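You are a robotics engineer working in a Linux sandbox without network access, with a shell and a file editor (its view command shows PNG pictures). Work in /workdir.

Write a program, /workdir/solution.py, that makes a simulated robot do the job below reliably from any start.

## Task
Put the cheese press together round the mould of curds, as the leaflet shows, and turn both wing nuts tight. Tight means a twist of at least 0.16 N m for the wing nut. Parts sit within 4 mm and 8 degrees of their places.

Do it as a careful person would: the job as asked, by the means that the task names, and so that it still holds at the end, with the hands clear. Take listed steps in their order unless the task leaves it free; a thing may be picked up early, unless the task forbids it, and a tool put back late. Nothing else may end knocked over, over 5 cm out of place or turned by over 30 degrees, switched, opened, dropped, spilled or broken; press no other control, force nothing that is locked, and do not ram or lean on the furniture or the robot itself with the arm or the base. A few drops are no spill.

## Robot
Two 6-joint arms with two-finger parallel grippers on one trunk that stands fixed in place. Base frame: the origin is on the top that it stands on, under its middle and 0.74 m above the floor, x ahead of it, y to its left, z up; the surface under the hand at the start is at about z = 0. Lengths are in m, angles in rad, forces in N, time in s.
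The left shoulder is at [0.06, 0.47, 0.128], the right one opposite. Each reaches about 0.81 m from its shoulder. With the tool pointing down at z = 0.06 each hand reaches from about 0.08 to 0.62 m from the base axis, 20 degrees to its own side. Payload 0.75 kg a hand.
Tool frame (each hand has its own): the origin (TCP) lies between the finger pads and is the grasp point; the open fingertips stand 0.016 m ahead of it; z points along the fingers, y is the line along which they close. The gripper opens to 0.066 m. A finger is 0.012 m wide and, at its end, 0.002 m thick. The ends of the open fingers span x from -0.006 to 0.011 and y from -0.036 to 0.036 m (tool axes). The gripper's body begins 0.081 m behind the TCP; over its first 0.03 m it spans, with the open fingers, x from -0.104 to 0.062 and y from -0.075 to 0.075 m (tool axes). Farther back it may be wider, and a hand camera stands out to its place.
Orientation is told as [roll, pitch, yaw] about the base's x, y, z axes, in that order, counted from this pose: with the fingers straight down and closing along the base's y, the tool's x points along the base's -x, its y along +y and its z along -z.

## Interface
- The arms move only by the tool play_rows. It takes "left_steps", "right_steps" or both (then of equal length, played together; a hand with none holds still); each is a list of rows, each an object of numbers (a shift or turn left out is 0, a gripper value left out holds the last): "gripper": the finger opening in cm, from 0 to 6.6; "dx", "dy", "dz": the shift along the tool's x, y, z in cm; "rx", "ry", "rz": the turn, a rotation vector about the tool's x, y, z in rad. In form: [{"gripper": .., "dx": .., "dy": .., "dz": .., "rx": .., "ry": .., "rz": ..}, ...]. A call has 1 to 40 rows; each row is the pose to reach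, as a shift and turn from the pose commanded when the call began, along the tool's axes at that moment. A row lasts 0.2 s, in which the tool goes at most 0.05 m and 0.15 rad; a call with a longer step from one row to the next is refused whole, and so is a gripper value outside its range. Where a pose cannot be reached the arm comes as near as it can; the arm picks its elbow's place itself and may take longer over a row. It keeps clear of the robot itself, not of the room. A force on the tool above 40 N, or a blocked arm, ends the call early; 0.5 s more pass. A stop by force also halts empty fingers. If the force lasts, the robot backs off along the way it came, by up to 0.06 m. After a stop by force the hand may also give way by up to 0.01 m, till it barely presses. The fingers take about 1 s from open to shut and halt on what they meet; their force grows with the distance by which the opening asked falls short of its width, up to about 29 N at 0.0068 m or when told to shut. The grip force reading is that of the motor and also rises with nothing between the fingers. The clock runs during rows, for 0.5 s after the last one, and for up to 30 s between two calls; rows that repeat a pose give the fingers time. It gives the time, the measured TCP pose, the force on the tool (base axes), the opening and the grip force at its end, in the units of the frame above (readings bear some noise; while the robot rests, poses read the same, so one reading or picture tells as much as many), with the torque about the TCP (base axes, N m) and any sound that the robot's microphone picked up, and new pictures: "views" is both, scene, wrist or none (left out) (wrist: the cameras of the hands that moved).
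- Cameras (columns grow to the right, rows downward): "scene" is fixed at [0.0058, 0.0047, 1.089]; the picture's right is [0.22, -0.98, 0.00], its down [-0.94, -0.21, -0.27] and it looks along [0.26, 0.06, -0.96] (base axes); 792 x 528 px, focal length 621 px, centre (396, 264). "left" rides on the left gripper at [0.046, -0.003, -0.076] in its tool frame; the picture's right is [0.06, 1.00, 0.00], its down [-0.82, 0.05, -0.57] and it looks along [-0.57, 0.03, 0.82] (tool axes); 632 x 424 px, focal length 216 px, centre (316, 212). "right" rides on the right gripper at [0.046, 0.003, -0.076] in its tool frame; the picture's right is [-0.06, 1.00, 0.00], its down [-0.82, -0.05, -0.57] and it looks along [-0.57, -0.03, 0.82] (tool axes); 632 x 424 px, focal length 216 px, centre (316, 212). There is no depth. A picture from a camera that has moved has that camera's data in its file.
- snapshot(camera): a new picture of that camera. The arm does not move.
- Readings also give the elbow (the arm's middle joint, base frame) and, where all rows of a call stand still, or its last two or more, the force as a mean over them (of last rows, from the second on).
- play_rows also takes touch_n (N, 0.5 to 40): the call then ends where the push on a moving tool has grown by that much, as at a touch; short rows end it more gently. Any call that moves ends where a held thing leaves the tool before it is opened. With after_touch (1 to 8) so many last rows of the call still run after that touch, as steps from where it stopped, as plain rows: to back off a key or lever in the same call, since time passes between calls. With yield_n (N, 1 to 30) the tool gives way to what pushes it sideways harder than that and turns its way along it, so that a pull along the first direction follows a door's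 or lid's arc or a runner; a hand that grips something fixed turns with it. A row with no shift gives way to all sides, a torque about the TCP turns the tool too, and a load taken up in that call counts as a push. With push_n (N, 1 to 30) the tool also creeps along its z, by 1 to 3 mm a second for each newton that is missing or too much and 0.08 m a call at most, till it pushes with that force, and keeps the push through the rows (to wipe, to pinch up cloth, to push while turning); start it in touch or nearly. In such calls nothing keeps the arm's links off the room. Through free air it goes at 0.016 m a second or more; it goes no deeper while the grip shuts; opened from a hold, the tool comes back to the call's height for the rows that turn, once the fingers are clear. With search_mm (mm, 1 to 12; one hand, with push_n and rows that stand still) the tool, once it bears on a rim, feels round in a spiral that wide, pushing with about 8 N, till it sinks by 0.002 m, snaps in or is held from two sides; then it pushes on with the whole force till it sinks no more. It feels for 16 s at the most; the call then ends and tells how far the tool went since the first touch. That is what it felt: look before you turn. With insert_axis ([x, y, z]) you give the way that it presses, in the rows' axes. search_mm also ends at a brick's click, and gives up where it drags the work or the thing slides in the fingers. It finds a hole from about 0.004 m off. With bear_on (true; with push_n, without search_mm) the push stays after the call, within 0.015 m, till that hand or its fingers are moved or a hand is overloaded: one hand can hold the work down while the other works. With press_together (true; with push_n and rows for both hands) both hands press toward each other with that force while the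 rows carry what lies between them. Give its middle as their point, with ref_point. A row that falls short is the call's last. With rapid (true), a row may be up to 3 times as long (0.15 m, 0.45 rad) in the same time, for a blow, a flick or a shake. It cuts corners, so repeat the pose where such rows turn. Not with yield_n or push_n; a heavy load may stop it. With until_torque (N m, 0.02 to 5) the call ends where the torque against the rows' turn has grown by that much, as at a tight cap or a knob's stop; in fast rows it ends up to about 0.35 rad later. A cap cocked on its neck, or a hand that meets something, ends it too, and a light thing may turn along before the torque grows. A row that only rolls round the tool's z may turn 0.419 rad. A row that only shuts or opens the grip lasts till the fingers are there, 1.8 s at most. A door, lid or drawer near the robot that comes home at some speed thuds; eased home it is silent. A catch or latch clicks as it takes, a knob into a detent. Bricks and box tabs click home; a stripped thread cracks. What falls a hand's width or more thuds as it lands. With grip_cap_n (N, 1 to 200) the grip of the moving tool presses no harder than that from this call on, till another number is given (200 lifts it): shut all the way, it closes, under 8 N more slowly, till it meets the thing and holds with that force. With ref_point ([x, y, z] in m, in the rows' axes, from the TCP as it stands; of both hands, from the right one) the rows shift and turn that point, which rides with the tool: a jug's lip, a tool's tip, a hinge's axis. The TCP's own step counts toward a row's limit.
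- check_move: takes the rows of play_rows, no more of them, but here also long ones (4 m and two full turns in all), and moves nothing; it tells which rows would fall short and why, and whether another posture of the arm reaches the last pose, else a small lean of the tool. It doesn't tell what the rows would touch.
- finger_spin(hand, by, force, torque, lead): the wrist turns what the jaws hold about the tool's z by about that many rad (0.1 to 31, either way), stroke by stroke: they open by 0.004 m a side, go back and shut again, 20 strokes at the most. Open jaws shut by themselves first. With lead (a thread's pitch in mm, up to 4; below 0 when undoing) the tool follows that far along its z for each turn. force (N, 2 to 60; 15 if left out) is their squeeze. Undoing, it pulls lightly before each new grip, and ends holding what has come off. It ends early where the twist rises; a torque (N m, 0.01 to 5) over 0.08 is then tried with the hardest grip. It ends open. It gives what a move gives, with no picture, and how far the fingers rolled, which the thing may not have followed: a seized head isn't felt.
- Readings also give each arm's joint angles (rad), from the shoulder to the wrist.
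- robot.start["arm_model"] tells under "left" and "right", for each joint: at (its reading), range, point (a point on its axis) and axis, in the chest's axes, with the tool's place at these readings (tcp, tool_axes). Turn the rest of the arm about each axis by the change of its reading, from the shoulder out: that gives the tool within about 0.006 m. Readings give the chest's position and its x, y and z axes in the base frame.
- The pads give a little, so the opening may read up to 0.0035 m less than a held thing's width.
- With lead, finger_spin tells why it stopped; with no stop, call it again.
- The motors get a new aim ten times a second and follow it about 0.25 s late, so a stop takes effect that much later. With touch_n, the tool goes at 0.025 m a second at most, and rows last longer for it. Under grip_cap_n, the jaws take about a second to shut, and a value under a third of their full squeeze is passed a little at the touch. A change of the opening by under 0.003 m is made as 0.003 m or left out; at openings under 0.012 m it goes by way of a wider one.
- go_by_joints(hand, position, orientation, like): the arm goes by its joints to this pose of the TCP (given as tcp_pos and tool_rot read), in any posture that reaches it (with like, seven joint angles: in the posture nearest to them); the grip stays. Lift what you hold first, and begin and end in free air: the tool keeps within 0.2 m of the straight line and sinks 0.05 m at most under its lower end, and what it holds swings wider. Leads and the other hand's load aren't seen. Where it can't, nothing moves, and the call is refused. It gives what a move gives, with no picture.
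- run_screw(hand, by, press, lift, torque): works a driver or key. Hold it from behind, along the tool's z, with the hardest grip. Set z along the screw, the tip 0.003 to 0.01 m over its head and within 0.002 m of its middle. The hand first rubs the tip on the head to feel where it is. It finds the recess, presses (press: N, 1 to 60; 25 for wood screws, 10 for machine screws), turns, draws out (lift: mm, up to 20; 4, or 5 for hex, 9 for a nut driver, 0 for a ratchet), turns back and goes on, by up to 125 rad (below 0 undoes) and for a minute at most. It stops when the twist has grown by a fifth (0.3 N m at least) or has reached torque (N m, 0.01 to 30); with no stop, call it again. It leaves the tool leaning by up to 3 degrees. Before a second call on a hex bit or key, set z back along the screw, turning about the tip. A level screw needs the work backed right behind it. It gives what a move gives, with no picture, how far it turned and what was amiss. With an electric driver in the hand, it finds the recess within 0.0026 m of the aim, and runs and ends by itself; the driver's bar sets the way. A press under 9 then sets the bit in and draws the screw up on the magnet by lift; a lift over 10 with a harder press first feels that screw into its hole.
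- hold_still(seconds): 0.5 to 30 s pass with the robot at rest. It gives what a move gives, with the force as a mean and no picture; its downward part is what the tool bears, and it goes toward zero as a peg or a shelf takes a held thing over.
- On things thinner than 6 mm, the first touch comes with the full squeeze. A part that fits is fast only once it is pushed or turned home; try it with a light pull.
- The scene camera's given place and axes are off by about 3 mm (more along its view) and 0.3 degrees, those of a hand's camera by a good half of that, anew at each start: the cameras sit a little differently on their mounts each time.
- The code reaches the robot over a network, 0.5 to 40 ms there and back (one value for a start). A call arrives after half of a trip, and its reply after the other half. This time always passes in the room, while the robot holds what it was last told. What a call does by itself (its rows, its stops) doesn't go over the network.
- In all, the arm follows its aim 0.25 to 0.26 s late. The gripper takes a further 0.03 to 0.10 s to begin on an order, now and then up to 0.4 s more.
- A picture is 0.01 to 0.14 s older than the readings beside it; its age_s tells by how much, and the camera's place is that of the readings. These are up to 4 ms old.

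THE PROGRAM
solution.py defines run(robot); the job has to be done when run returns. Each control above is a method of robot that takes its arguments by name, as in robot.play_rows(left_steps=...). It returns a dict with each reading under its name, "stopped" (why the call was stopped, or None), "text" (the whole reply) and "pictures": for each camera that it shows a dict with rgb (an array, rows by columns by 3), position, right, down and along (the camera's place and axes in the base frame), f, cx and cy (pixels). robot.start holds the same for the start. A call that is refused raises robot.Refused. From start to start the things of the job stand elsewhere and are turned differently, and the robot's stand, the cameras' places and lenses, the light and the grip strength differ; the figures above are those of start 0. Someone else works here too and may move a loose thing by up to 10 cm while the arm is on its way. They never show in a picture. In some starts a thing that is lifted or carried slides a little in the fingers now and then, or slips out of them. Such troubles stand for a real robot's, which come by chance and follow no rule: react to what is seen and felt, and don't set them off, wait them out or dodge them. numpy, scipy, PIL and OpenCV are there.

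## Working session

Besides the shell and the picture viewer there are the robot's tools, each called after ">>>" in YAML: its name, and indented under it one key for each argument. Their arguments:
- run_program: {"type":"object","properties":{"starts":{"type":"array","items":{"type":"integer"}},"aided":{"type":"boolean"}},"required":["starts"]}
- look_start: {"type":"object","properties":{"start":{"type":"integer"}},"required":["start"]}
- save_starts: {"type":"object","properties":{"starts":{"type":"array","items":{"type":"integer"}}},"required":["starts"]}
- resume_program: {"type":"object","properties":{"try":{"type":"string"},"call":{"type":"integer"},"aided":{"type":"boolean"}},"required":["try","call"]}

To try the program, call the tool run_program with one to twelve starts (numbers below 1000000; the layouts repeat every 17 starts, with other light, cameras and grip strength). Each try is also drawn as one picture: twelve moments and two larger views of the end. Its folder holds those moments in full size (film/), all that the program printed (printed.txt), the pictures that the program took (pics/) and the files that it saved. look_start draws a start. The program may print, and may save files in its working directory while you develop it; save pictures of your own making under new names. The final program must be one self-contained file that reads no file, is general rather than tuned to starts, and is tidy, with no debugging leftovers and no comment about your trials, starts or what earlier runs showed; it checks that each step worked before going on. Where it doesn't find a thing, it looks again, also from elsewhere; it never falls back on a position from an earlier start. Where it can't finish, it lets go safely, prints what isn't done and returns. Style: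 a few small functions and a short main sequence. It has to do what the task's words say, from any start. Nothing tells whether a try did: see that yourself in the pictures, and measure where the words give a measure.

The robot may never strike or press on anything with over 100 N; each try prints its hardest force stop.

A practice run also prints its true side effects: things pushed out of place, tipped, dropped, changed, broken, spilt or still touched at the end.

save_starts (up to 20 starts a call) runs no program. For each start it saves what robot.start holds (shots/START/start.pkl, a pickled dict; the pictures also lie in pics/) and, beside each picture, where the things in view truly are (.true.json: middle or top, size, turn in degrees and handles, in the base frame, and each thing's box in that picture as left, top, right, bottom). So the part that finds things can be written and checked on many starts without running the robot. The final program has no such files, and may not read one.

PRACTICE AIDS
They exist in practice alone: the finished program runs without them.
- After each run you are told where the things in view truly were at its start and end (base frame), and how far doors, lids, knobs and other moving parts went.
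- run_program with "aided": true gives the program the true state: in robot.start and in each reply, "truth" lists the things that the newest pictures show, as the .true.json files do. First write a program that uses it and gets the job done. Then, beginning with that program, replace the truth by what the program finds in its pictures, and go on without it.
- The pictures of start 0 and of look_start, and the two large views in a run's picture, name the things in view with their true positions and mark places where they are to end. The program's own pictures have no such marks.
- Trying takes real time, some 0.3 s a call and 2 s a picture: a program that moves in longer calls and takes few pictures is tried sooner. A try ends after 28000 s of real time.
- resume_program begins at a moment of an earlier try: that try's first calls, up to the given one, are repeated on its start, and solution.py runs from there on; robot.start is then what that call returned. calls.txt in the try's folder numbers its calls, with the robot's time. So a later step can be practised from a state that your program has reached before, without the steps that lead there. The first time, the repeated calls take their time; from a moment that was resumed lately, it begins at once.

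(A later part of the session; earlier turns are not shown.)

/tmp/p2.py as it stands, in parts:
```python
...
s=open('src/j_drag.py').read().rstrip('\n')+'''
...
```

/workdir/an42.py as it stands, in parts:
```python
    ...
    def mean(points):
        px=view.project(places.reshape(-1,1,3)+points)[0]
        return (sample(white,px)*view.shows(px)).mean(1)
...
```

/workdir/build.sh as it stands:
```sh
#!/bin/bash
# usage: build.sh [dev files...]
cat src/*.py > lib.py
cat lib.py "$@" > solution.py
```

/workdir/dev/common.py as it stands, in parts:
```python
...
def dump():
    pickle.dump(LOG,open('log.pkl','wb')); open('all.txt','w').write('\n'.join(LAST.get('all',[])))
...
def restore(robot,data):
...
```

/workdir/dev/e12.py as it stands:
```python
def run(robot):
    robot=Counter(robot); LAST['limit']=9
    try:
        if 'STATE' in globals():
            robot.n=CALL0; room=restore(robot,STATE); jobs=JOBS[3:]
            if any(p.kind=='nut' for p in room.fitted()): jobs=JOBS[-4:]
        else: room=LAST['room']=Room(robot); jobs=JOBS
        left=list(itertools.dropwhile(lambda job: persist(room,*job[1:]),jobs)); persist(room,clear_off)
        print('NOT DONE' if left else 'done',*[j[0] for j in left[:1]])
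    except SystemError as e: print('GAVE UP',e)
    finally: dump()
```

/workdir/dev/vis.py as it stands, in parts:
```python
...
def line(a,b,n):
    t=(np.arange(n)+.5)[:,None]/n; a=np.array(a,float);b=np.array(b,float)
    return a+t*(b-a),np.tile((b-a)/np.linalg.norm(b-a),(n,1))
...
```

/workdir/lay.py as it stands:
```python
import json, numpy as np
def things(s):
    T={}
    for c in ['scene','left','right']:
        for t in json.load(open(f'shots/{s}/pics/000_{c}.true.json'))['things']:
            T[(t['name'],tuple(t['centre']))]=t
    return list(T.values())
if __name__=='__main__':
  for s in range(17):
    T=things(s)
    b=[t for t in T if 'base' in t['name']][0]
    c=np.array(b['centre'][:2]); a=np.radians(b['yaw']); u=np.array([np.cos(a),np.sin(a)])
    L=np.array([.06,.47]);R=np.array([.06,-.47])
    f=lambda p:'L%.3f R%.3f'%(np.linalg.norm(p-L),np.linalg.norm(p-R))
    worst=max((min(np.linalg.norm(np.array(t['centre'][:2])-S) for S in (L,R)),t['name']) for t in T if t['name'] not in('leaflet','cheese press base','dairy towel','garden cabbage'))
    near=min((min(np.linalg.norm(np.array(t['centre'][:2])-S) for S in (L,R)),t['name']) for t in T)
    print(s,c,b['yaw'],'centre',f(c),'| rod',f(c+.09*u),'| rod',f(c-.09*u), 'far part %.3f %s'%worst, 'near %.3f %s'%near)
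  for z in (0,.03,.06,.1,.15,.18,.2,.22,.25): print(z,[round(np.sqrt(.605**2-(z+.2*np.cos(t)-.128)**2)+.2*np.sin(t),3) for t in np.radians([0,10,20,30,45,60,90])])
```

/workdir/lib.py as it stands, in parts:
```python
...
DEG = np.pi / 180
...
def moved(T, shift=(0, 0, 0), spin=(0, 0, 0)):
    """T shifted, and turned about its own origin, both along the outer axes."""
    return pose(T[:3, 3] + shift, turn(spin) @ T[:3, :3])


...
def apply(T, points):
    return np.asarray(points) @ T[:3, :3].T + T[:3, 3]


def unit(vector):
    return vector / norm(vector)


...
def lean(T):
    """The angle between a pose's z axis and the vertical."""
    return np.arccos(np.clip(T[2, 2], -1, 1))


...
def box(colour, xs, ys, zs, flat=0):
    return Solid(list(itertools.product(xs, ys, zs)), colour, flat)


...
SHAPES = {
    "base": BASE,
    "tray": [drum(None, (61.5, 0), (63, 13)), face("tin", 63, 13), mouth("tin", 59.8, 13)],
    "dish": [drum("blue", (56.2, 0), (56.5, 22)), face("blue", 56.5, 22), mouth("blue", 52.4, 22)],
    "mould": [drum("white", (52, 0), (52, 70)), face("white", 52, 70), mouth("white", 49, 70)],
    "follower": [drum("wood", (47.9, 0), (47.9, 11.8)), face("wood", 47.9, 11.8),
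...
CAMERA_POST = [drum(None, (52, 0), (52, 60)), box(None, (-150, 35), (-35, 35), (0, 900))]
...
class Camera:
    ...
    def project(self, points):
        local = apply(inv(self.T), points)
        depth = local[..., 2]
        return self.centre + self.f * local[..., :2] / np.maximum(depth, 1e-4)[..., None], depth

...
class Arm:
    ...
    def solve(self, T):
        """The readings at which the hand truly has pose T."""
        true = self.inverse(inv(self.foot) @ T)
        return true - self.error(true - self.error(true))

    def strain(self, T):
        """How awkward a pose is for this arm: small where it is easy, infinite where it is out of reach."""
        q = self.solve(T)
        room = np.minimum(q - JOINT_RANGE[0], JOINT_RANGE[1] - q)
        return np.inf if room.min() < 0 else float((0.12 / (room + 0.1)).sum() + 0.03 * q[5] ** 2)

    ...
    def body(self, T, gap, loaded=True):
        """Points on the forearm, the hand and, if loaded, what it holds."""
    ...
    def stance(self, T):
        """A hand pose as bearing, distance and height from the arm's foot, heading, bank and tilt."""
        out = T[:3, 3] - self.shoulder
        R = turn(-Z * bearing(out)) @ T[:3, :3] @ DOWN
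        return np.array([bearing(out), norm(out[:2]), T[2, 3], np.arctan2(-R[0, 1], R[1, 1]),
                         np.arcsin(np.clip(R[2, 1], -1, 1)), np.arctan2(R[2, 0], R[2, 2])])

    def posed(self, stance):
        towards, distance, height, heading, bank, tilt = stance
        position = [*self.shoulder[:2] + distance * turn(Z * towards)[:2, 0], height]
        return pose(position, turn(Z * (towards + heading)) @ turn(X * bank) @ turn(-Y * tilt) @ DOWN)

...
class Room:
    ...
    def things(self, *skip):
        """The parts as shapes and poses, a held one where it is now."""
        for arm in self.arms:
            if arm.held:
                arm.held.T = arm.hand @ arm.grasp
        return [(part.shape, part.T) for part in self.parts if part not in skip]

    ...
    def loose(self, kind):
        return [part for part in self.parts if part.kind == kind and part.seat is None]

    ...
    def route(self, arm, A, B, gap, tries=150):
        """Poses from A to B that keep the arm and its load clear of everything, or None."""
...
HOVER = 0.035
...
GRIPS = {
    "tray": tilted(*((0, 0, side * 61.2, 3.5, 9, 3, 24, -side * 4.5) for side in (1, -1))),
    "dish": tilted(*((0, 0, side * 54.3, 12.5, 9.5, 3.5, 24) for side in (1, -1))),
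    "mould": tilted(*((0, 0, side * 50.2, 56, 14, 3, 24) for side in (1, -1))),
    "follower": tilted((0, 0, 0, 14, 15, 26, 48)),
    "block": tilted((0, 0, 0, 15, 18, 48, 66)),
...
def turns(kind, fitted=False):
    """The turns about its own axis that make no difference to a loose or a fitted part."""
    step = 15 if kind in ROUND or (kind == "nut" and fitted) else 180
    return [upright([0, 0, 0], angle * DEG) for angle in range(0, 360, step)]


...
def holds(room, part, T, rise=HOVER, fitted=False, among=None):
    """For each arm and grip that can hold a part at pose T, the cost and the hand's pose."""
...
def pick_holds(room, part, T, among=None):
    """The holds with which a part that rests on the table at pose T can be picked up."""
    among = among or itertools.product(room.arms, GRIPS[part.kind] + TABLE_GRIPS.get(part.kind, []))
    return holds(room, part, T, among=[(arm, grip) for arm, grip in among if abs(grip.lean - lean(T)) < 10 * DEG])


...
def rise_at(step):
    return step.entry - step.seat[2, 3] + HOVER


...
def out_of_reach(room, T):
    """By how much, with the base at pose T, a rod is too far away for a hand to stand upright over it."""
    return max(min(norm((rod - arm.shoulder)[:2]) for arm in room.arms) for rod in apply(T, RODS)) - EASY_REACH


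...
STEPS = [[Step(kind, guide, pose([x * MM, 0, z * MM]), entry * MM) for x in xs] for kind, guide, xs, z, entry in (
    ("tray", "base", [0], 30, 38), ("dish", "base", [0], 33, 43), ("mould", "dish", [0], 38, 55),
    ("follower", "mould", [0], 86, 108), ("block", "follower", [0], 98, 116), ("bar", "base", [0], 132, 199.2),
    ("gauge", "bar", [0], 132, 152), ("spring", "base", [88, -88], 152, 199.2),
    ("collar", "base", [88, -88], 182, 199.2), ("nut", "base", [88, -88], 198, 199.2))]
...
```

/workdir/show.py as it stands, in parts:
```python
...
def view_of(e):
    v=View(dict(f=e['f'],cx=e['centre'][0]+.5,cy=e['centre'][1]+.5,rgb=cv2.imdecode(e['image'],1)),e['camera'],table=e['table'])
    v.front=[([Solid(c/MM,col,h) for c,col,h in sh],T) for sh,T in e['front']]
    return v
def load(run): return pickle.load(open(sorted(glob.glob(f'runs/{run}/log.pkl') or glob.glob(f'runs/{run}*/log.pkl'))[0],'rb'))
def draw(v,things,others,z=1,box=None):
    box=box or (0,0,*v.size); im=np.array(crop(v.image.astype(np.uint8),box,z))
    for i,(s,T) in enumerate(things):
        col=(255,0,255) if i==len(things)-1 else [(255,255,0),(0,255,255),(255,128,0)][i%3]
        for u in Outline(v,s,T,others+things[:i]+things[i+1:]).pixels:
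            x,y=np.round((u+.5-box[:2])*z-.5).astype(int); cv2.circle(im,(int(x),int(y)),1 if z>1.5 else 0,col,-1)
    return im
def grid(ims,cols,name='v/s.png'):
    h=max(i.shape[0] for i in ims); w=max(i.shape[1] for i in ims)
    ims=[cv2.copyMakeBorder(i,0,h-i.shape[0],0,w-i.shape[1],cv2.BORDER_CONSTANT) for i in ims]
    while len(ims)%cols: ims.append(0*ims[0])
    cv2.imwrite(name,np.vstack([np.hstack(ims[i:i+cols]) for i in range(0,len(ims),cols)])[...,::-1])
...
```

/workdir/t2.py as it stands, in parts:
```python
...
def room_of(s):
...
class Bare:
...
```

View /workdir/v/s.png

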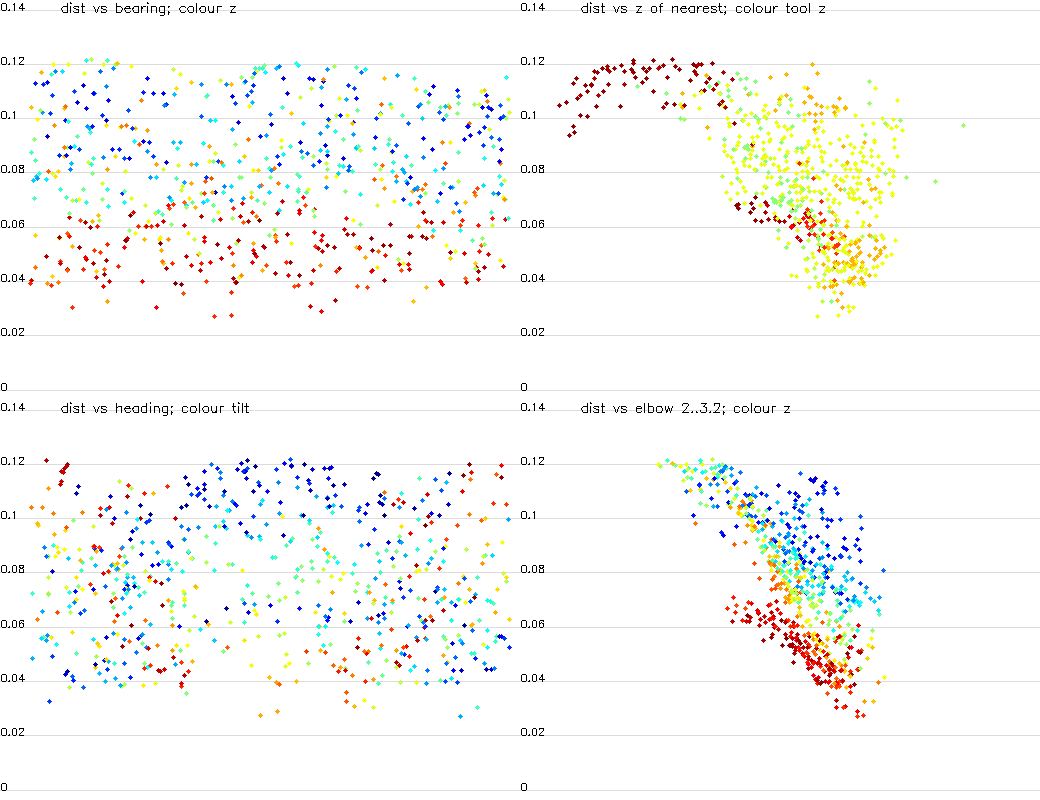

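```bash
cd /workdir && cat > t29.py <<'E'
from t2 import *
room=room_of(8); arm=room.arms[1]; B=pickle.load(open('bound.pkl','rb'))
Ts=[arm.posed(b) for b in B]; bodies=np.array([arm.body(T,.026) for T in Ts]); o=arm.shoulder*[1,1,0]
def d1(p): return norm(bodies-o-[p[2],p[3],p[0]],axis=2).min(1)-p[1]
def d2(p): return norm((bodies-o-[0,0,p[4]]).clip([-1,-1,0]),axis=2).min(1)-p[5]
f=least_squares(lambda p:np.minimum(d1(p),d2(p))*1e3,[.06,.12,0,0,.15,.06],loss='soft_l1'); print(f.x*1e3,np.percentile(f.fun,[0,2,10,50,90,98,100]))
first=d1(f.x)<d2(f.x); print(first.sum(),np.percentile(f.fun[first],[0,2,10,50,90,98,100]))
low=B[:,2]<.06; print(np.percentile(f.fun[low],[0,2,10,50,90,98,100]))
# which point of the hand is nearest
for n in np.argsort(f.fun)[::-1][:8].tolist()+np.argsort(f.fun)[:5].tolist():
    i=norm(bodies[n]-o-[0,0,f.x[0]],axis=1).argmin(); print('%.0f'%f.fun[n],first[n],B[n].round(2),(apply(inv(Ts[n]),bodies[n,i])*1e3).round())
# hand as spheres on its axis and round it
c=np.array([apply(inv(T),o+Z*f.x[0]) for T in Ts])[first]; pickle.dump(c,open('cent.pkl','wb'))
E
python t29.py
```

```text
[  2.67 125.38   6.87  -2.57 114.46  51.96] [-29.1  -20.15 -11.67  -0.12  10.45  13.85  16.73]
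597 [-29.1  -20.65 -11.81  -0.11  10.54  14.07  16.73]
[-29.1  -24.35 -15.57  -2.67   7.11  12.14  14.86]
17 True [ 1.54  0.14  0.07 -2.4  -0.    0.02] [ -5. -19.   6.]
17 True [ 1.57  0.14  0.08  1.45 -0.07 -0.64] [-5. 19.  6.]
15 True [ 1.57  0.13  0.09 -2.09  0.1   0.29] [ -2. -13.  16.]
15 True [-0.42  0.14  0.1   1.43  0.25  0.3 ] [ 8. 13. 16.]
15 True [ 0.79  0.14  0.08  1.96  0.06 -0.24] [-5. 19.  6.]
15 True [ 1.47  0.16  0.05  1.33 -0.26 -0.67] [ 31.  77. -75.]
15 True [0.63 0.13 0.1  2.17 0.27 0.52] [-2. 13. 16.]
15 True [-0.8   0.13  0.1  -1.35 -0.1   0.16] [  8. -13.  16.]
-29 True [ 1.39  0.11  0.01  0.15 -0.02 -0.88] [ 8. 13. 16.]
-29 True [ 1.44  0.11  0.02 -0.25  0.27 -0.89] [  8. -13.  16.]
-27 True [ 1.38  0.12  0.02 -0.49 -0.02 -0.8 ] [  8. -13.  16.]
-27 True [-0.65  0.12  0.01  0.11  0.15 -0.74] [ 8. 13. 16.]
-26 True [ 0.72  0.12  0.02  0.37  0.   -0.99] [ 8. 13. 16.]
```

```bash
cd /workdir && cat > t29.py <<'E'
from t2 import *
room=room_of(8); arm=room.arms[1]; B=pickle.load(open('bound.pkl','rb')); B=B[B[:,2]<.09]
Ts=np.array([arm.posed(b) for b in B]); o=arm.shoulder*[1,1,0]; bodies=np.array([arm.body(T,.026) for T in Ts])-o
pc=lambda r: np.percentile(r,[0,2,10,50,90,98,100]).round(1)
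def cyl(P,R,H,m,x=0,y=0): return np.hypot((norm(P[...,:2]-[x,y],axis=-1)-R).clip(0),(P[...,2]-H).clip(0))-m
def bx(P,a,b,H,m,x=0,y=0): return norm((abs(P-[x,y,0])-[a,b,H]).clip(0),axis=-1)-m
def fit(name,fn,p0):
    f=least_squares(lambda p:fn(p*1e-3)*1e3,p0,loss='soft_l1'); print(name,f.x.round(1),pc(f.fun)); return f
fit('skin cyl',lambda p:cyl(bodies,*p).min(1),[80,70,30,0,0])
fit('skin box',lambda p:bx(bodies,*p).min(1),[50,50,70,50,0,0])
def axis(z0,z1,x=0): return np.einsum('nij,kj->nki',Ts[:,:3,:3],np.linspace([x,0,z0],[x,0,z1],30))+(Ts[:,:3,3]-o)[:,None]
fit('axis cyl',lambda p:cyl(axis(-.2,p[0],p[1]),*p[2:]).min(1),[0,0,60,60,60,0,0])
fit('axis box',lambda p:bx(axis(-.2,p[0],p[1]),*p[2:]).min(1),[0,0,50,50,60,60,0,0])
def pt(v): return Ts[:,:3,:3]@np.array(v)+Ts[:,:3,3]-o
f=fit('spheres cyl',lambda p:np.min([cyl(pt([p[0],0,p[1]]),p[2],p[3],p[4]),cyl(pt([p[5],p[6],p[7]]),p[2],p[3],p[8]),cyl(pt([p[5],-p[6],p[7]]),p[2],p[3],p[8]),cyl(pt([p[9],0,p[10]]),p[2],p[3],p[11])],0),[0,0,60,60,60,0,30,-80,70,-70,-110,60])
E
python t29.py
```

```text
skin cyl [116.3  94.2   0.   14.6   2.9] [-0. -0. -0. -0. -0. -0. -0.]
skin box [ 538.1   34.9   49.1   64.6 -490.4    1.5] [-27.8 -17.9 -10.6   0.1   7.3  13.8  21.5]
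axis cyl [-43.4  -2.1 105.8  78.3  52.7   2.5  -2.7] [-21.  -15.7  -9.1   0.1  16.5  33.1  35.8]
axis box [ -45.6   -2.5  778.    17.8   46.5  139.1 -756.8   -1.6] [-20.8 -15.1  -9.   -0.1  18.4  31.3  37.6]
spheres cyl [ -2.7 -22.6  97.9  72.7  50.6   3.5  35.2 -98.3  62.5 -92.5 -92.8  32.7] [-19.  -13.8  -7.9   0.1   6.8  11.4  16.2]
```

```bash
cd /workdir && cat > t30.py <<'E'
from t2 import *
room=room_of(8); arm=room.arms[1]; B=pickle.load(open('bound.pkl','rb'))
Ts=np.array([arm.posed(b) for b in B]); o=arm.shoulder*[1,1,0]
ims=[]
for name,v in(('tcp',[0,0,0]),('z-25',[0,0,-.025]),('z-50',[0,0,-.05]),('z-100',[0,0,-.1]),('z-150',[0,0,-.15]),('wrist',[0,0,-.2])):
    P=Ts[:,:3,:3]@np.array(v,float)+Ts[:,:3,3]-o; im=np.full((500,400,3),255,np.uint8)
    for g in range(0,340,20): cv2.line(im,(0,int(499-g*1.5)),(400,int(499-g*1.5)),(225,)*3); cv2.line(im,(int(g*1.5),0),(int(g*1.5),500),(225,)*3); cv2.putText(im,str(g),(0,int(499-g*1.5)),0,.33,(0,0,0)); cv2.putText(im,str(g),(int(g*1.5)-8,495),0,.3,(0,0,0))
    for p,T,b in zip(P,Ts,B):
        out=-T[:2,2]@unit(p[:2]); col=cv2.applyColorMap(np.uint8([[np.clip(out/1.7+.5,0,1)*255]]),cv2.COLORMAP_JET)[0,0].tolist()
        cv2.circle(im,(int(norm(p[:2])*1500),int(499-p[2]*1500)),2,col,-1)
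    cv2.putText(im,name,(60,14),0,.5,(0,0,0)); ims.append(im)
cv2.imwrite('v/s.png',np.vstack([np.hstack(ims[:3]),np.hstack(ims[3:])]))
E
python t30.py
```

```text
(no output)
```

View /workdir/v/s.png

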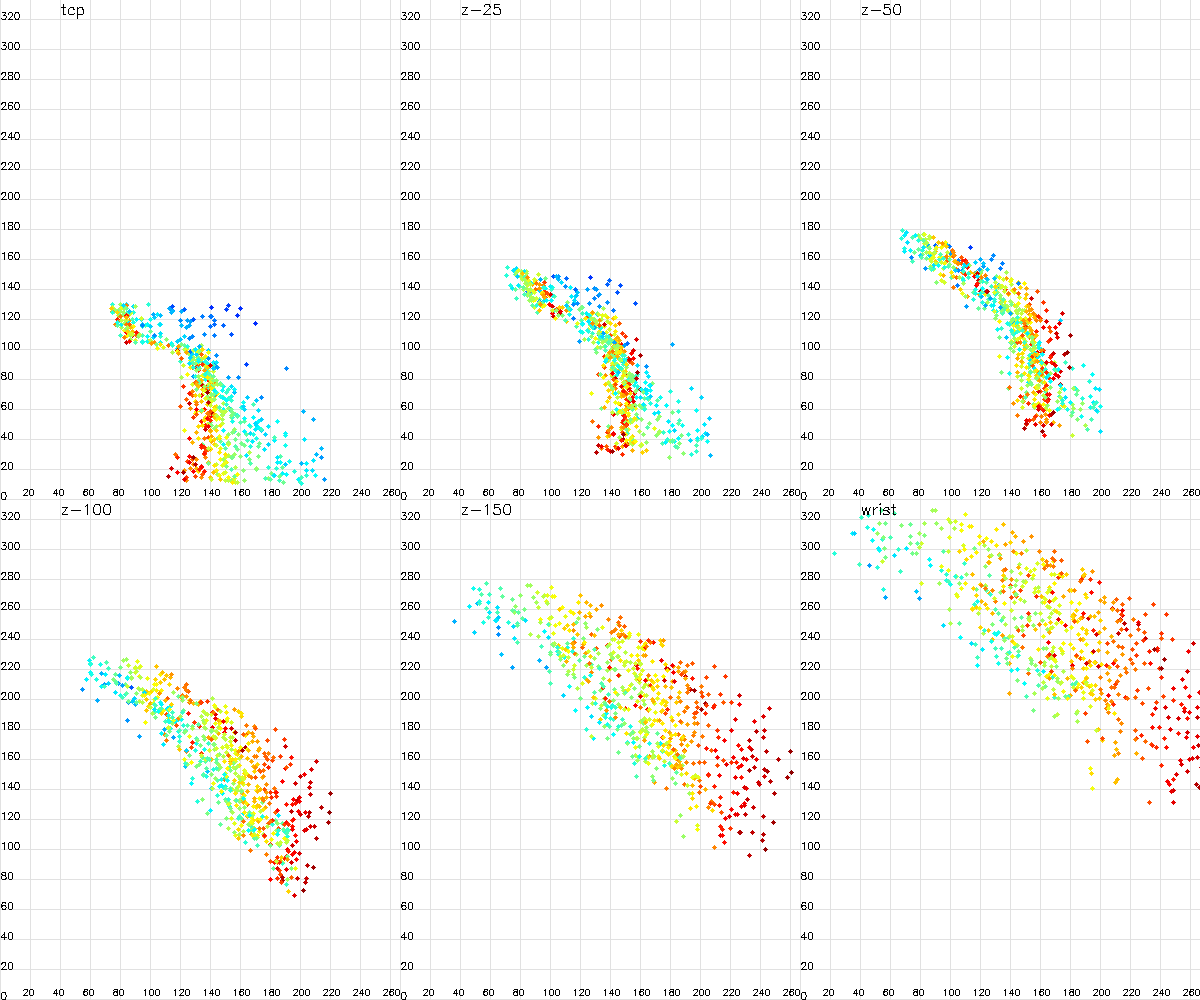

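```bash
cd /workdir && ./build.sh dev/common.py dev/e12.py; cat > t31.py <<'E'
from t2 import *
def state(run,call):
    room=restore(None,pickle.load(open(f'runs/{run}/state_{call}.pkl','rb'))); room.scene=Bare(); return room
if __name__=='__main__':
  for half in(35,25):
    CAMERA_POST[1]=box(None,(-150,half),(-half,half),(0,900))
    room=state('043_start49',979); p,=room.loose('nut'); print(p.T[:3,3],lean(p.T)/DEG)
    H=pick_holds(room,p,p.T)
    for (a,g),(c,h) in sorted(H.items(),key=lambda x:x[1][0]): print('  ',a.side,'%.1f'%c,np.degrees(a.stance(h)[3:]).round(),bool(room.route(a,a.hand,moved(h,Z*HOVER),g.opening)))
E
python t31.py; grep -h "^## nut" runs/037_start15/all.txt runs/043_start49/all.txt
```

```text
[ 0.06 -0.07  0.01] 90.0
   right 1.5 [-87.  -0. -18.] True
   right 1.5 [-87.  -0.  -0.] True
   right 1.5 [-86.  -0. -35.] True
   right 1.6 [-143.   -0.  -18.] True
   right 1.6 [37. -0. 35.] True
   right 1.6 [93. -0. 42.] True
   right 1.7 [93. -0. 35.] True
   left 1.7 [86. -0. -0.] True
   left 1.7 [ 85.  -0. -18.] True
   right 1.8 [-142.   -0.  -35.] True
   right 1.9 [37. -0. 42.] True
   left 1.9 [ 85.  -0. -35.] True
   left 1.9 [-94.  -0.  35.] True
   left 1.9 [-94.  -0.  42.] True
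   right 2.0 [-143.   -0.    0.] True
   left 2.0 [34. -0.  0.] False
   right 2.1 [93. -0. 50.] True
   right 2.3 [-86.  -0. -42.] True
   right 2.4 [37. -0. 50.] True
   left 2.5 [-95.  -0.  50.] True
   right 2.5 [-142.   -0.  -42.] True
   left 2.7 [ 85.  -0. -42.] True
[ 0.06 -0.07  0.01] 90.0
   right 1.2 [-87.  -0.  -0.] True
   right 1.3 [-87.  -0. -18.] True
   left 1.4 [86. -0. -0.] True
   right 1.5 [93. -0. 35.] True
   right 1.5 [-143.   -0.    0.] True
   left 1.5 [34. -0.  0.] True
   right 1.5 [-86.  -0. -35.] True
   left 1.5 [ 85.  -0. -18.] True
   right 1.6 [37. -0. 35.] True
   right 1.6 [-143.   -0.  -18.] True
   right 1.6 [93. -0. 42.] True
   left 1.7 [-94.  -0.  35.] True
   right 1.8 [-142.   -0.  -35.] True
   right 1.9 [37. -0. 42.] True
   right 1.9 [92. -0. -0.] True
   left 1.9 [ 85.  -0. -35.] True
   right 1.9 [92. -0. 18.] True
   left 1.9 [-94.  -0.  42.] True
   left 2.0 [-94.  -0.  -0.] False
   left 2.1 [-94.  -0.  18.] True
   right 2.1 [93. -0. 50.] True
   right 2.3 [-86.  -0. -42.] True
   right 2.3 [37. -0. 18.] True
   right 2.4 [37. -0. 50.] True
   left 2.5 [-95.  -0.  50.] True
   right 2.5 [-142.   -0.  -42.] True
   left 2.7 [ 85.  -0. -42.] True
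## nut left cost 10.5 pick [-52.  -0.  50.] put [121.  27. -40.] RELAY
## nut left cost 3.4 pick [33.  0.  0.] put [-3.  0.  0.] 
## nut right cost 10.8 pick [93. -0. 50.] put [-92.  27. -40.] RELAY
## nut right cost 3.6 pick [8. 0. 0.] put [2. 0. 0.] 
## nut left cost 10.6 pick [-51.  -0.  50.] put [111.  27. -40.] RELAY
## nut left cost 3.3 pick [24.  0.  0.] put [-2.  0.  0.] 
```

View /workdir/runs/043_start49/film.png

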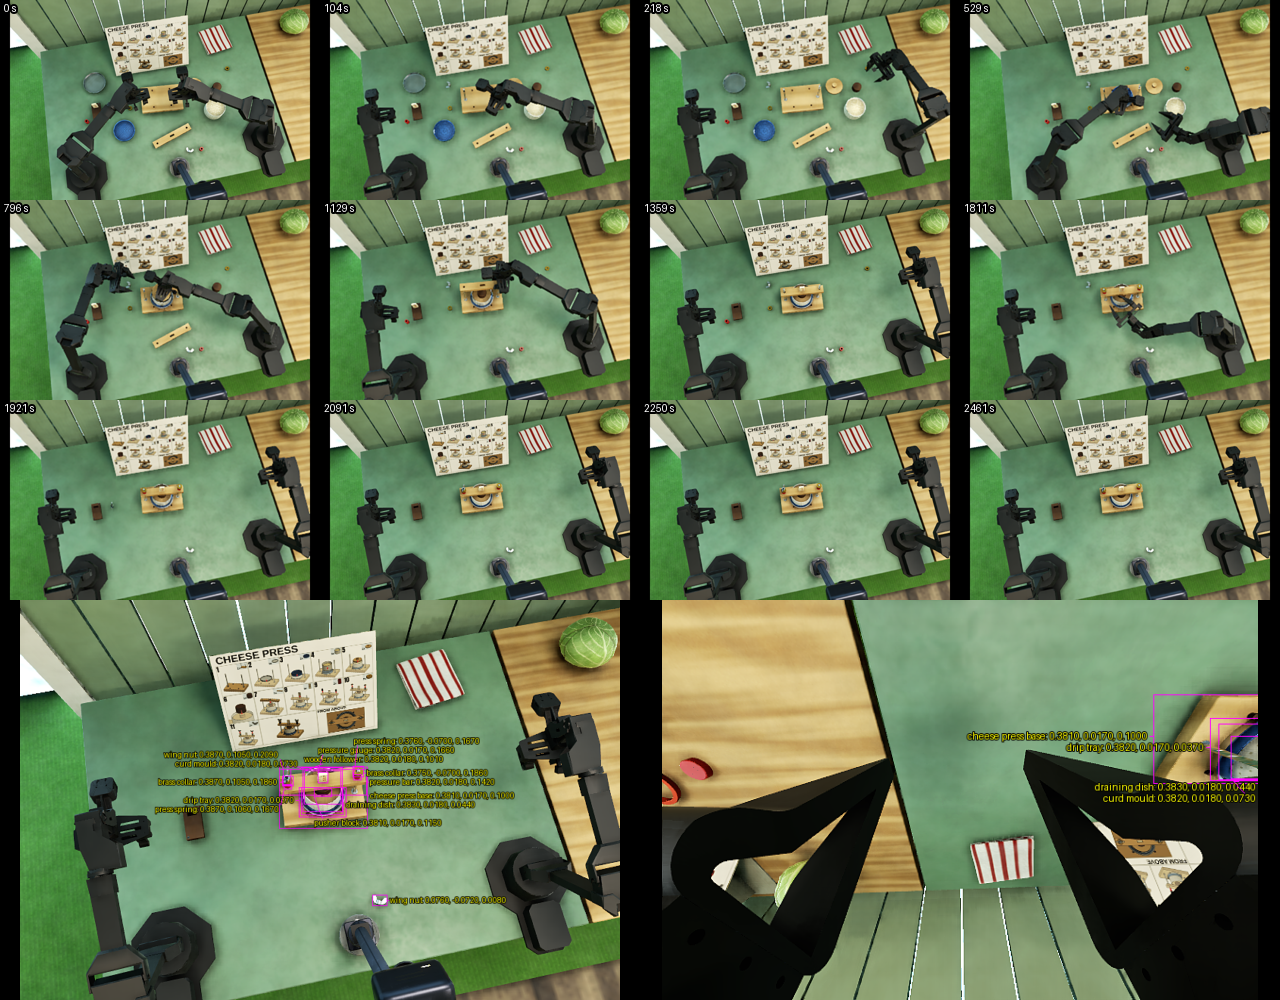

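```bash
cd /workdir && cat > t32.py <<'E'
from t31 import *
for call in (974,979):
    room=state('043_start49',call); p,=room.loose('nut'); print(room.base.T[:3,3]*1e3,out_of_reach(room,room.base.T),room.home[:3,3]*1e3)
    for st in STEPS[-1]:
        seat=room.base.T@st.seat; print(seat[:3,3]*1e3,holds(room,p,seat,rise_at(st),True).keys())
        for a in room.arms:
            for dz in (0,.02,.036): print('  ',a.side,dz,a.solve(moved(seat@GRIPS['nut'][0].T,Z*dz)).round(2),min(a.strain(moved(seat@t@GRIPS['nut'][0].T,Z*dz)) for t in turns('nut',True)))
E
python t32.py; grep -n "== \|drag" runs/043_start49/all.txt | sed -n 24,34p; grep -h "press in view" runs/043_start49/all.txt | tail -12
```

```text
[380.    12.81   0.  ] 0.029312960012772837 [378.01  10.64   0.  ]
[386.53 100.56 198.  ] dict_keys([(<solution.Arm object at 0x7f3601bf9160>, <solution.Grip object at 0x7f3601bda550>)])
   left 0 [-0.87  0.52  0.86  0.1   1.78 -2.32] 0.8322680463907599
   left 0.02 [-0.87  0.55  0.75  0.1   1.87 -2.32] 0.9911838984822579
   left 0.036 [-0.87  0.58  0.63  0.1   1.95 -2.32] 1.275142624520084
   right 0 [ 1.06  0.96  0.19  0.01  1.96 -0.49] inf
   right 0.02 [ 1.06  0.94  0.19  0.01  1.99 -0.49] inf
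   right 0.036 [ 1.06  0.92  0.19  0.01  2.01 -0.49] inf
[373.48 -74.95 198.  ] dict_keys([])
   left 0 [-1.07  0.95  0.19  0.1   2.02 -2.52] inf
   left 0.02 [-1.07  0.93  0.19  0.1   2.05 -2.52] inf
   left 0.036 [-1.07  0.91  0.19  0.1   2.07 -2.52] inf
   right 0 [ 0.91  0.57  0.77  0.01  1.78 -0.64] 0.9031364819052105
   right 0.02 [ 0.91  0.61  0.64  0.01  1.87 -0.64] 1.1683315148153544
   right 0.036 [ 0.91  0.66  0.49  0.01  1.97 -0.64] inf
[380.    12.81   0.  ] 0.029312960012772837 [378.01  10.64   0.  ]
[386.53 100.56 198.  ] dict_keys([(<solution.Arm object at 0x7f3601c11310>, <solution.Grip object at 0x7f3601bda550>)])
   left 0 [-0.87  0.52  0.86  0.1   1.78 -2.32] 0.8322680463907599
   left 0.02 [-0.87  0.55  0.75  0.1   1.87 -2.32] 0.9911838984822579
   left 0.036 [-0.87  0.58  0.63  0.1   1.95 -2.32] 1.275142624520084
   right 0 [ 1.06  0.96  0.19  0.01  1.96 -0.49] inf
   right 0.02 [ 1.06  0.94  0.19  0.01  1.99 -0.49] inf
   right 0.036 [ 1.06  0.92  0.19  0.01  2.01 -0.49] inf
[373.48 -74.95 198.  ] dict_keys([])
   left 0 [-1.07  0.95  0.19  0.1   2.02 -2.52] inf
   left 0.02 [-1.07  0.93  0.19  0.1   2.05 -2.52] inf
   left 0.036 [-1.07  0.91  0.19  0.1   2.07 -2.52] inf
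   right 0 [ 0.91  0.57  0.77  0.01  1.78 -0.64] 0.9031364819052105
   right 0.02 [ 0.91  0.61  0.64  0.01  1.87 -0.64] 1.1683315148153544
   right 0.036 [ 0.91  0.66  0.49  0.01  1.97 -0.64] inf
667:== fit_parts call 864 cpu 227
669:== slide_press call 868 cpu 228
699:== nut call 908 cpu 248
749:== nut call 969 cpu 268
754:== setback call 974 cpu 349
759:== setback call 979 cpu 425
764:== setback call 984 cpu 502
769:== setback call 989 cpu 557
774:== setback call 996 cpu 622
779:== setback call 1001 cpu 684
784:== setback call 1006 cpu 748
.   press in view left 2 [ 0.01 -0.87 -0.12  0.37  0.04  0.2 ] 0.94/0.93/648 1
.   press in view left 2 [-0.71 -0.41 -0.36  0.21  0.12  0.36] 0.82/0.77/576 3
.   press in view right 2 [ 0.17  1.03 -1.38 -0.32  0.38  0.06] 0.88/0.86/459 1
.   press in view left 2 [-1.22 -0.16 -0.06  0.21 -0.01  0.5 ] 0.81/0.77/549 3
.   press in view left 0 [-0.78  0.21  1.27  0.15  0.05  0.21] 0.82/0.72/428 1
.   press in view right 2 [-0.47  0.63 -0.61 -0.19  0.1   0.03] 0.91/0.90/727 1
.   press in view right 2 [-1.59 -0.23  1.29  0.1  -0.36 -0.3 ] 0.77/0.74/308 3
.   press in view left 2 [ 0.08 -0.57  1.04  0.22  0.21 -0.01] 0.82/0.71/410 1
.   press in view right 2 [-1.47 -0.09  1.17  0.04 -0.37 -0.32] 0.77/0.73/294 3
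.   press in view left 0 [-0.21  0.24  1.47  0.33 -0.02 -0.16] 0.81/0.78/401 3
.   press in view right 2 [-0.29 -0.24 -0.87 -0.12  0.18  0.09] 0.87/0.86/622 1
.   press in view right 2 [-0.74 -0.13  0.29 -0.11 -0.03  0.17] 0.91/0.85/682 1
```

```bash
cd /workdir && for s in 47 48; do echo == $s; grep -B3 "SETBACK.*press does not" runs/043_start$s/all.txt | cut -c1-150; done; for s in 35 36 38 43 44 45 46 47 48 50; do echo -n "$s: "; awk '/== centre_mould/{f=1} f&&/press in view/{split($(NF-1),a,"/"); print a[1]}' runs/043_start$s/all.txt | sort -n | awk '{v[NR]=$1}END{print NR,v[1],v[2],v[3],v[int(NR/2)]}'; done; grep -h -A1 "^   stack\|## rim" runs/043_start*/all.txt | grep "stack\|rim" | cut -c1-100
```

```text
== 47
.gap 0.0151 0.0154
.   z 192.5 gap 15.1 [0.14 0.14 0.15 0.17 0.19 0.14 0.14 0.17] [2. 3. 0.]
.   press in view right 0 [-0.64 -0.26  1.28 -0.27 -0.37 -0.25] 0.66/0.59/358 3
SETBACK call 1580 log 167: the press does not show where it should be
== 48
.   sink [ 1.02  0.42 -1.98] pressed 1.8 [0.1 0.8 3.7]
.   sink [ 0.15 -0.89  0.31] pressed 1.8 [2.7 6.4 4.6]
.   press in view right 0 [ 0.16  3.33 -1.09 -0.14  0.21 -0.08] 0.67/0.57/590 3
SETBACK call 1323 log 158: the press does not show where it should be
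--
.   sink [ 0.18 -0.26 -1.27] pressed 1.8 [ 4.7 12.2  5. ]
.   sink [ 0.16 -0.23 -0.26] pressed 1.8 [ 4.3 12.9  4.2]
.   press in view right 0 [ 0.29 -1.75 -1.    0.55  0.26  0.01] 0.68/0.49/610 3
SETBACK call 1460 log 165: the press does not show where it should be
--
.   sink [ 0.1   0.64 -1.14] pressed 1.8 [ 4.1 11.7  4.3]
.   sink [0.25 0.47 2.85] pressed 1.8 [-2.1 -3.2  0.1]
.   press in view right 0 [ 0.18 -0.88 -0.81  0.27  0.34  0.06] 0.66/0.52/594 3
SETBACK call 1503 log 168: the press does not show where it should be
35: 32 0.74 0.75 0.78 0.84
36: 32 0.70 0.72 0.72 0.81
38: 32 0.77 0.77 0.78 0.84
43: 32 0.75 0.82 0.83 0.87
44: 32 0.75 0.76 0.76 0.84
45: 32 0.73 0.74 0.74 0.82
46: 32 0.78 0.81 0.83 0.89
47: 40 0.66 0.68 0.69 0.82
48: 44 0.66 0.67 0.68 0.81
50: 32 0.72 0.75 0.78 0.84
   stack t(1,-1) d(1,1) m(1,1) f(1,2) b(1,2) b(0,1)
   stack t(1,0) d(0,0) m(0,-1) f(0,-2) b(1,-2) b(1,0)
   stack t(0,-1) d(0,-1) m(0,0) f(0,-1) b(0,-1) b(-1,0)
   stack t(0,0) d(0,1) m(0,0) f(0,-1) b(0,-1) b(1,-1)
   stack t(1,0) d(1,0) m(1,-1) f(1,0) b(1,0) b(-1,0)
   stack t(-1,0) d(0,0) m(0,1) f(1,1) b(1,1) b(1,0)
   stack t(0,0) d(0,-2) m(0,-3) f(-1,-2) b(-1,-2) b(-1,0)
## rim left [67.57  0.32 41.64]
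   stack t(0,0) d(0,0) m(0,0) f(-1,0) b(0,1) b(0,1)
   stack t(0,0) d(0,0) m(1,1) f(1,0) b(1,-1) b(0,1)
   stack t(1,0) d(1,1) m(1,0) f(1,1) b(1,1) b(1,0)
   stack t(0,1) d(0,-1) m(0,-1) f(0,0) b(0,0) b(0,0)
```

```bash
cd /workdir && grep -B9 -A8 "SETBACK.*nut is not" runs/043_start35/all.txt | cut -c1-150; echo; grep -v "sink\|settle\|press in" runs/043_start36/all.txt | grep -B5 -A40 "SETBACK.*nut does not lie" | cut -c1-150 | grep -v "^\.   "; grep -B4 "SETBACK.*block" runs/043_start46/all.txt | cut -c1-150;  grep "peck" runs/043_start35/all.txt | sed -n 5,17p
```

```text
.   sink [ -0.83   1.65 -14.85] pressed 1.8 [-0.5  0.8  2.9]
.   sink [  1.37   0.9  -10.87] pressed 1.8 [0.1 1.8 3.2]
.   sink [ 0.56  0.33 -7.01] pressed 1.8 [ -4.7 -10.6   0.5]
.   sink [-0.34 -1.22 -5.87] pressed 1.8 [-0.1  0.9  3. ]
.   sink [ 0.37 -0.63 -3.66] pressed 3.6 [0.5 1.6 2.6]
.   sink [ 0.09  0.46 -0.01] pressed 1.8 [0.6 1.3 2.3]
.   settle 0 [0.09 0.46 0.  ]
.at grasp [ 0.09  0.46 -0.01  0.06 -0.07 -0.12]
.gap 0.0017 0.0154
SETBACK call 1163 log 138: the nut is not in the fingers as it should be
== setback call 1163 cpu 311
.   press in scene [-0.9  -0.54  1.63 -0.18  0.46 -0.12] 0.81/0.77
.[138] scene nut [223.  35.] lean 0 score 0.78 off 5
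[138] near nut [224.  35.] lean 0 score 0.30 off 4
.[139] pick nut: moved [-0.51 -0.26  1.52  0.   -0.03  0.04] sup 0.77/0.74 n 89
## nut right cost 5.6 pick [24.  0.  0.] put [-11.   0.   0.] 
.[140] pick nut: moved [-1.92 -1.83  3.    0.05 -0.16  0.66] sup 0.76/0.62 n 101
.[141] pick nut: moved [ 0.61 -0.54  2.71  0.11 -0.11  0.43] sup 0.84/0.64 n 108

.[111] pick nut: moved [ 0.01  0.08 -1.22  0.03 -0.14 -0.03] sup 0.95/0.91 n 59
.[112] near nut [ 251. -438.] lean 90 score 0.66 off 1
.[113] pick nut: moved [ 0.73  0.35 -0.23 -0.15 -0.08  0.16] sup 0.89/0.81 n 68
## nut left cost 19.0 pick [28. -0. 18.] put [-61.   0.  18.] RELAY
[114] pick nut: moved [  3.26  -3.19  -0.33 -10.28  11.25  -0.75] sup 0.26/0.15 n 69
SETBACK call 831 log 115: the nut does not lie as it did
== setback call 831 cpu 224
[115] scene nut [450. -83.] lean 0 score 0.33 off 5
.[115] near nut [ 251. -437.] lean 90 score 0.72 off 2
.[116] pick nut: moved [ 0.18 -1.12  1.48 14.06 -5.46 -2.57] sup 0.92/0.84 n 53
[117] near nut [458. -83.] lean 0 score 0.22 off 9
## nut right cost 12.5 pick [112.  -0. -42.] put [66. 27. 48.] RELAY
.[118] pick nut: moved [ 2.2   0.53 -1.05 -0.02 -0.32  2.56] sup 0.85/0.77 n 77
SETBACK call 887 log 119: the right arm was at the end of its reach
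== setback call 887 cpu 338
[119] scene nut [450. -83.] lean 0 score 0.34 off 5
.[119] near nut [ 251. -437.] lean 90 score 0.68 off 2
.[120] pick nut: moved [ 0.03 -0.89  1.54 14.   -4.89 -2.29] sup 0.96/0.93 n 68
[121] near nut [459. -80.] lean 90 score 0.35 off 6
.[122] pick nut: moved [-1.47 -2.7  -1.64 -9.3  12.42 -7.16] sup 0.90/0.82 n 49
## nut right cost 19.8 pick [-76.  -0.   0.] put [ 2. -0. -0.] RELAY
.[123] pick nut: moved [ 1.74 -1.93 -1.16 -8.4  12.59  0.5 ] sup 0.78/0.65 n 68
.[124] pick nut: moved [ 0.49 -0.21 -2.34 -8.   12.92 -0.95] sup 0.80/0.71 n 64
.at grasp [-0.03 -0.22 -0.6  -0.11  0.06  0.  ]
.gap 0.0084 0.0103
.gap 0.0014 0.0103
SETBACK call 921 log 125: the nut is not in the fingers as it should be
== setback call 921 cpu 377
.[125] scene nut [ 488. -110.] lean 90 score 0.67 off 4
.[125] near nut [ 252. -437.] lean 90 score 0.54 off 2
.[126] pick nut: moved [ 0.18 -1.09  2.37 13.96 -5.31 -3.55] sup 0.85/0.79 n 62
.[127] near nut [ 485. -111.] lean 90 score 0.86 off 2
.[128] pick nut: moved [-0.25 -0.52  4.35 -0.17  0.13  0.42] sup 0.96/0.95 n 73
## nut right cost 20.7 pick [-91.  -0.  35.] put [-4. -0. 35.] RELAY
.[129] pick nut: moved [ 0.79 -0.21  0.95 13.82 -6.44  0.37] sup 0.76/0.66 n 102
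.[130] pick nut: moved [ 0.83 -0.08 -0.06 13.02 -6.48 -1.68] sup 0.65/0.62 n 106
.at grasp [ 0.04  0.11 -1.76 -0.07  0.16  0.09]
.gap 0.0101 0.0103
.gap 0.0101 0.0103
== nut call 970 cpu 420
.[131] near nut [ 252. -437.] lean 90 score 0.81 off 2
.[132] pick nut: moved [ 0.11  0.13 -0.87 -0.07 -0.37  0.44] sup 0.95/0.89 n 56
.[133] near nut [220. 161.] lean 90 score 0.55 off 3
.[134] pick nut: moved [-1.52 -1.03 -2.13 -5.12 14.33 -0.88] sup 0.90/0.85 n 87
## nut left cost 10.7 pick [-41.  -0.  50.] put [ 94. -27. -40.] RELAY
.[135] pick nut: moved [ 0.59  0.86  0.72 -4.59 14.14 -0.46] sup 0.80/0.77 n 119
.[54] near block [ 423. -354.] lean 0 score 0.85 off 1
.[55] pick block: moved [ 0.3   0.04  0.34 -0.3  -0.36  1.64] sup 0.99/0.98 n 196
## block right cost 3.6 pick [72.  0. 42.] put [28.  0. 42.] 
[56] pick block: moved [-0.57 -1.13  0.38 -0.    0.2  -7.  ] sup 0.06/0.05 n 225
SETBACK call 330 log 57: the block does not lie as it did
--
.[57] near block [ 350. -360.] lean 0 score 0.89 off 1
.[58] pick block: moved [ 0.17  0.08  0.27  0.42  0.06 -0.78] sup 1.00/1.00 n 150
## block right cost 4.1 pick [86.  0. 52.] put [28.  0. 52.] 
[59] pick block: moved [-1.19  2.64 -0.77  0.87 -0.07 -0.02] sup 0.42/0.25 n 229
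SETBACK call 342 log 60: the block does not lie as it did
   peck [0. 0.] left 13.4
   peck [1.8 0. ] left 0.0
   peck [0. 0.] left -0.6
   peck [0. 0.] left 63.0
   peck [1.8 0. ] left 64.9
   peck [0.9  1.56] left 65.5
   peck [-0.9   1.56] left 65.1
   peck [-1.8  0. ] left 65.5
   peck [-0.9  -1.56] left 65.2
   peck [ 0.9  -1.56] left 64.4
   peck [0. 0.] left 0.4
   peck [0. 0.] left 1.0
   peck [0. 0.] left -2.2
```

```bash
cd /workdir && grep -B22 "SETBACK.*nut is not" runs/043_start35/all.txt | grep -v "sink\|settle" | cut -c1-150; python - <<'E'
from show import *
ims=[]
for run,i,h in (('043_start35',136,70),('043_start35',137,70),('043_start35',140,70),('043_start46',59,110),('043_start46',65,110),('043_start36',117,70),('043_start36',121,70),('043_start36',124,70),('043_start38',65,110)):
    e=load(run)[i]; v=view_of(e['views'][-1]); things=[(SHAPES[k],T) for k,G,T in e['fits']]; oth=[(SHAPES[k],T) for k,T in e['others']]
    c=v.project(apply(things[-1][1],np.vstack([s.corners for s in things[-1][0]]).mean(0)))[0].clip(h,v.size-h).astype(int)
    im=draw(v,things,oth,175/h,(c[0]-h,c[1]-h,c[0]+h,c[1]+h)); cv2.putText(im,'%s %d'%(run[-2:],i),(4,16),0,.55,(255,255,0),2); ims.append(im)
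grid(ims,3)
E
cat runs/04[3]*/all.txt runs/038*/all.txt | grep "press in view" | awk '{split($(NF-1),a,"/"); h[int(a[1]*20)*5]++}END{for(k in h) print k,h[k]}' | sort -n | tr '\n' ';'
```

```text
== nut call 1144 cpu 303
.   press in scene [-1.1  -0.44  2.19 -0.16  0.45 -0.11] 0.81/0.76
[134] near nut [227.  17.] lean 0 score 0.40 off 4
.[135] pick nut: moved [ 0.1   0.23  1.55 -0.23  0.04 -0.23] sup 0.93/0.86 n 70
## nut right cost 3.0 pick [27.  0.  0.] put [-11.   0.   0.] 
.[136] pick nut: moved [-2.18 -2.12  4.29  0.28  0.03  0.99] sup 0.79/0.64 n 101
.[137] pick nut: moved [-0.41 -0.45  3.77  0.05  0.27 -2.11] sup 0.70/0.52 n 109
.at grasp [ 0.09  0.46 -0.01  0.06 -0.07 -0.12]
.gap 0.0017 0.0154
SETBACK call 1163 log 138: the nut is not in the fingers as it should be
0 2;40 2;65 7;70 32;75 139;80 415;85 597;90 565;95 103;100 16;
```

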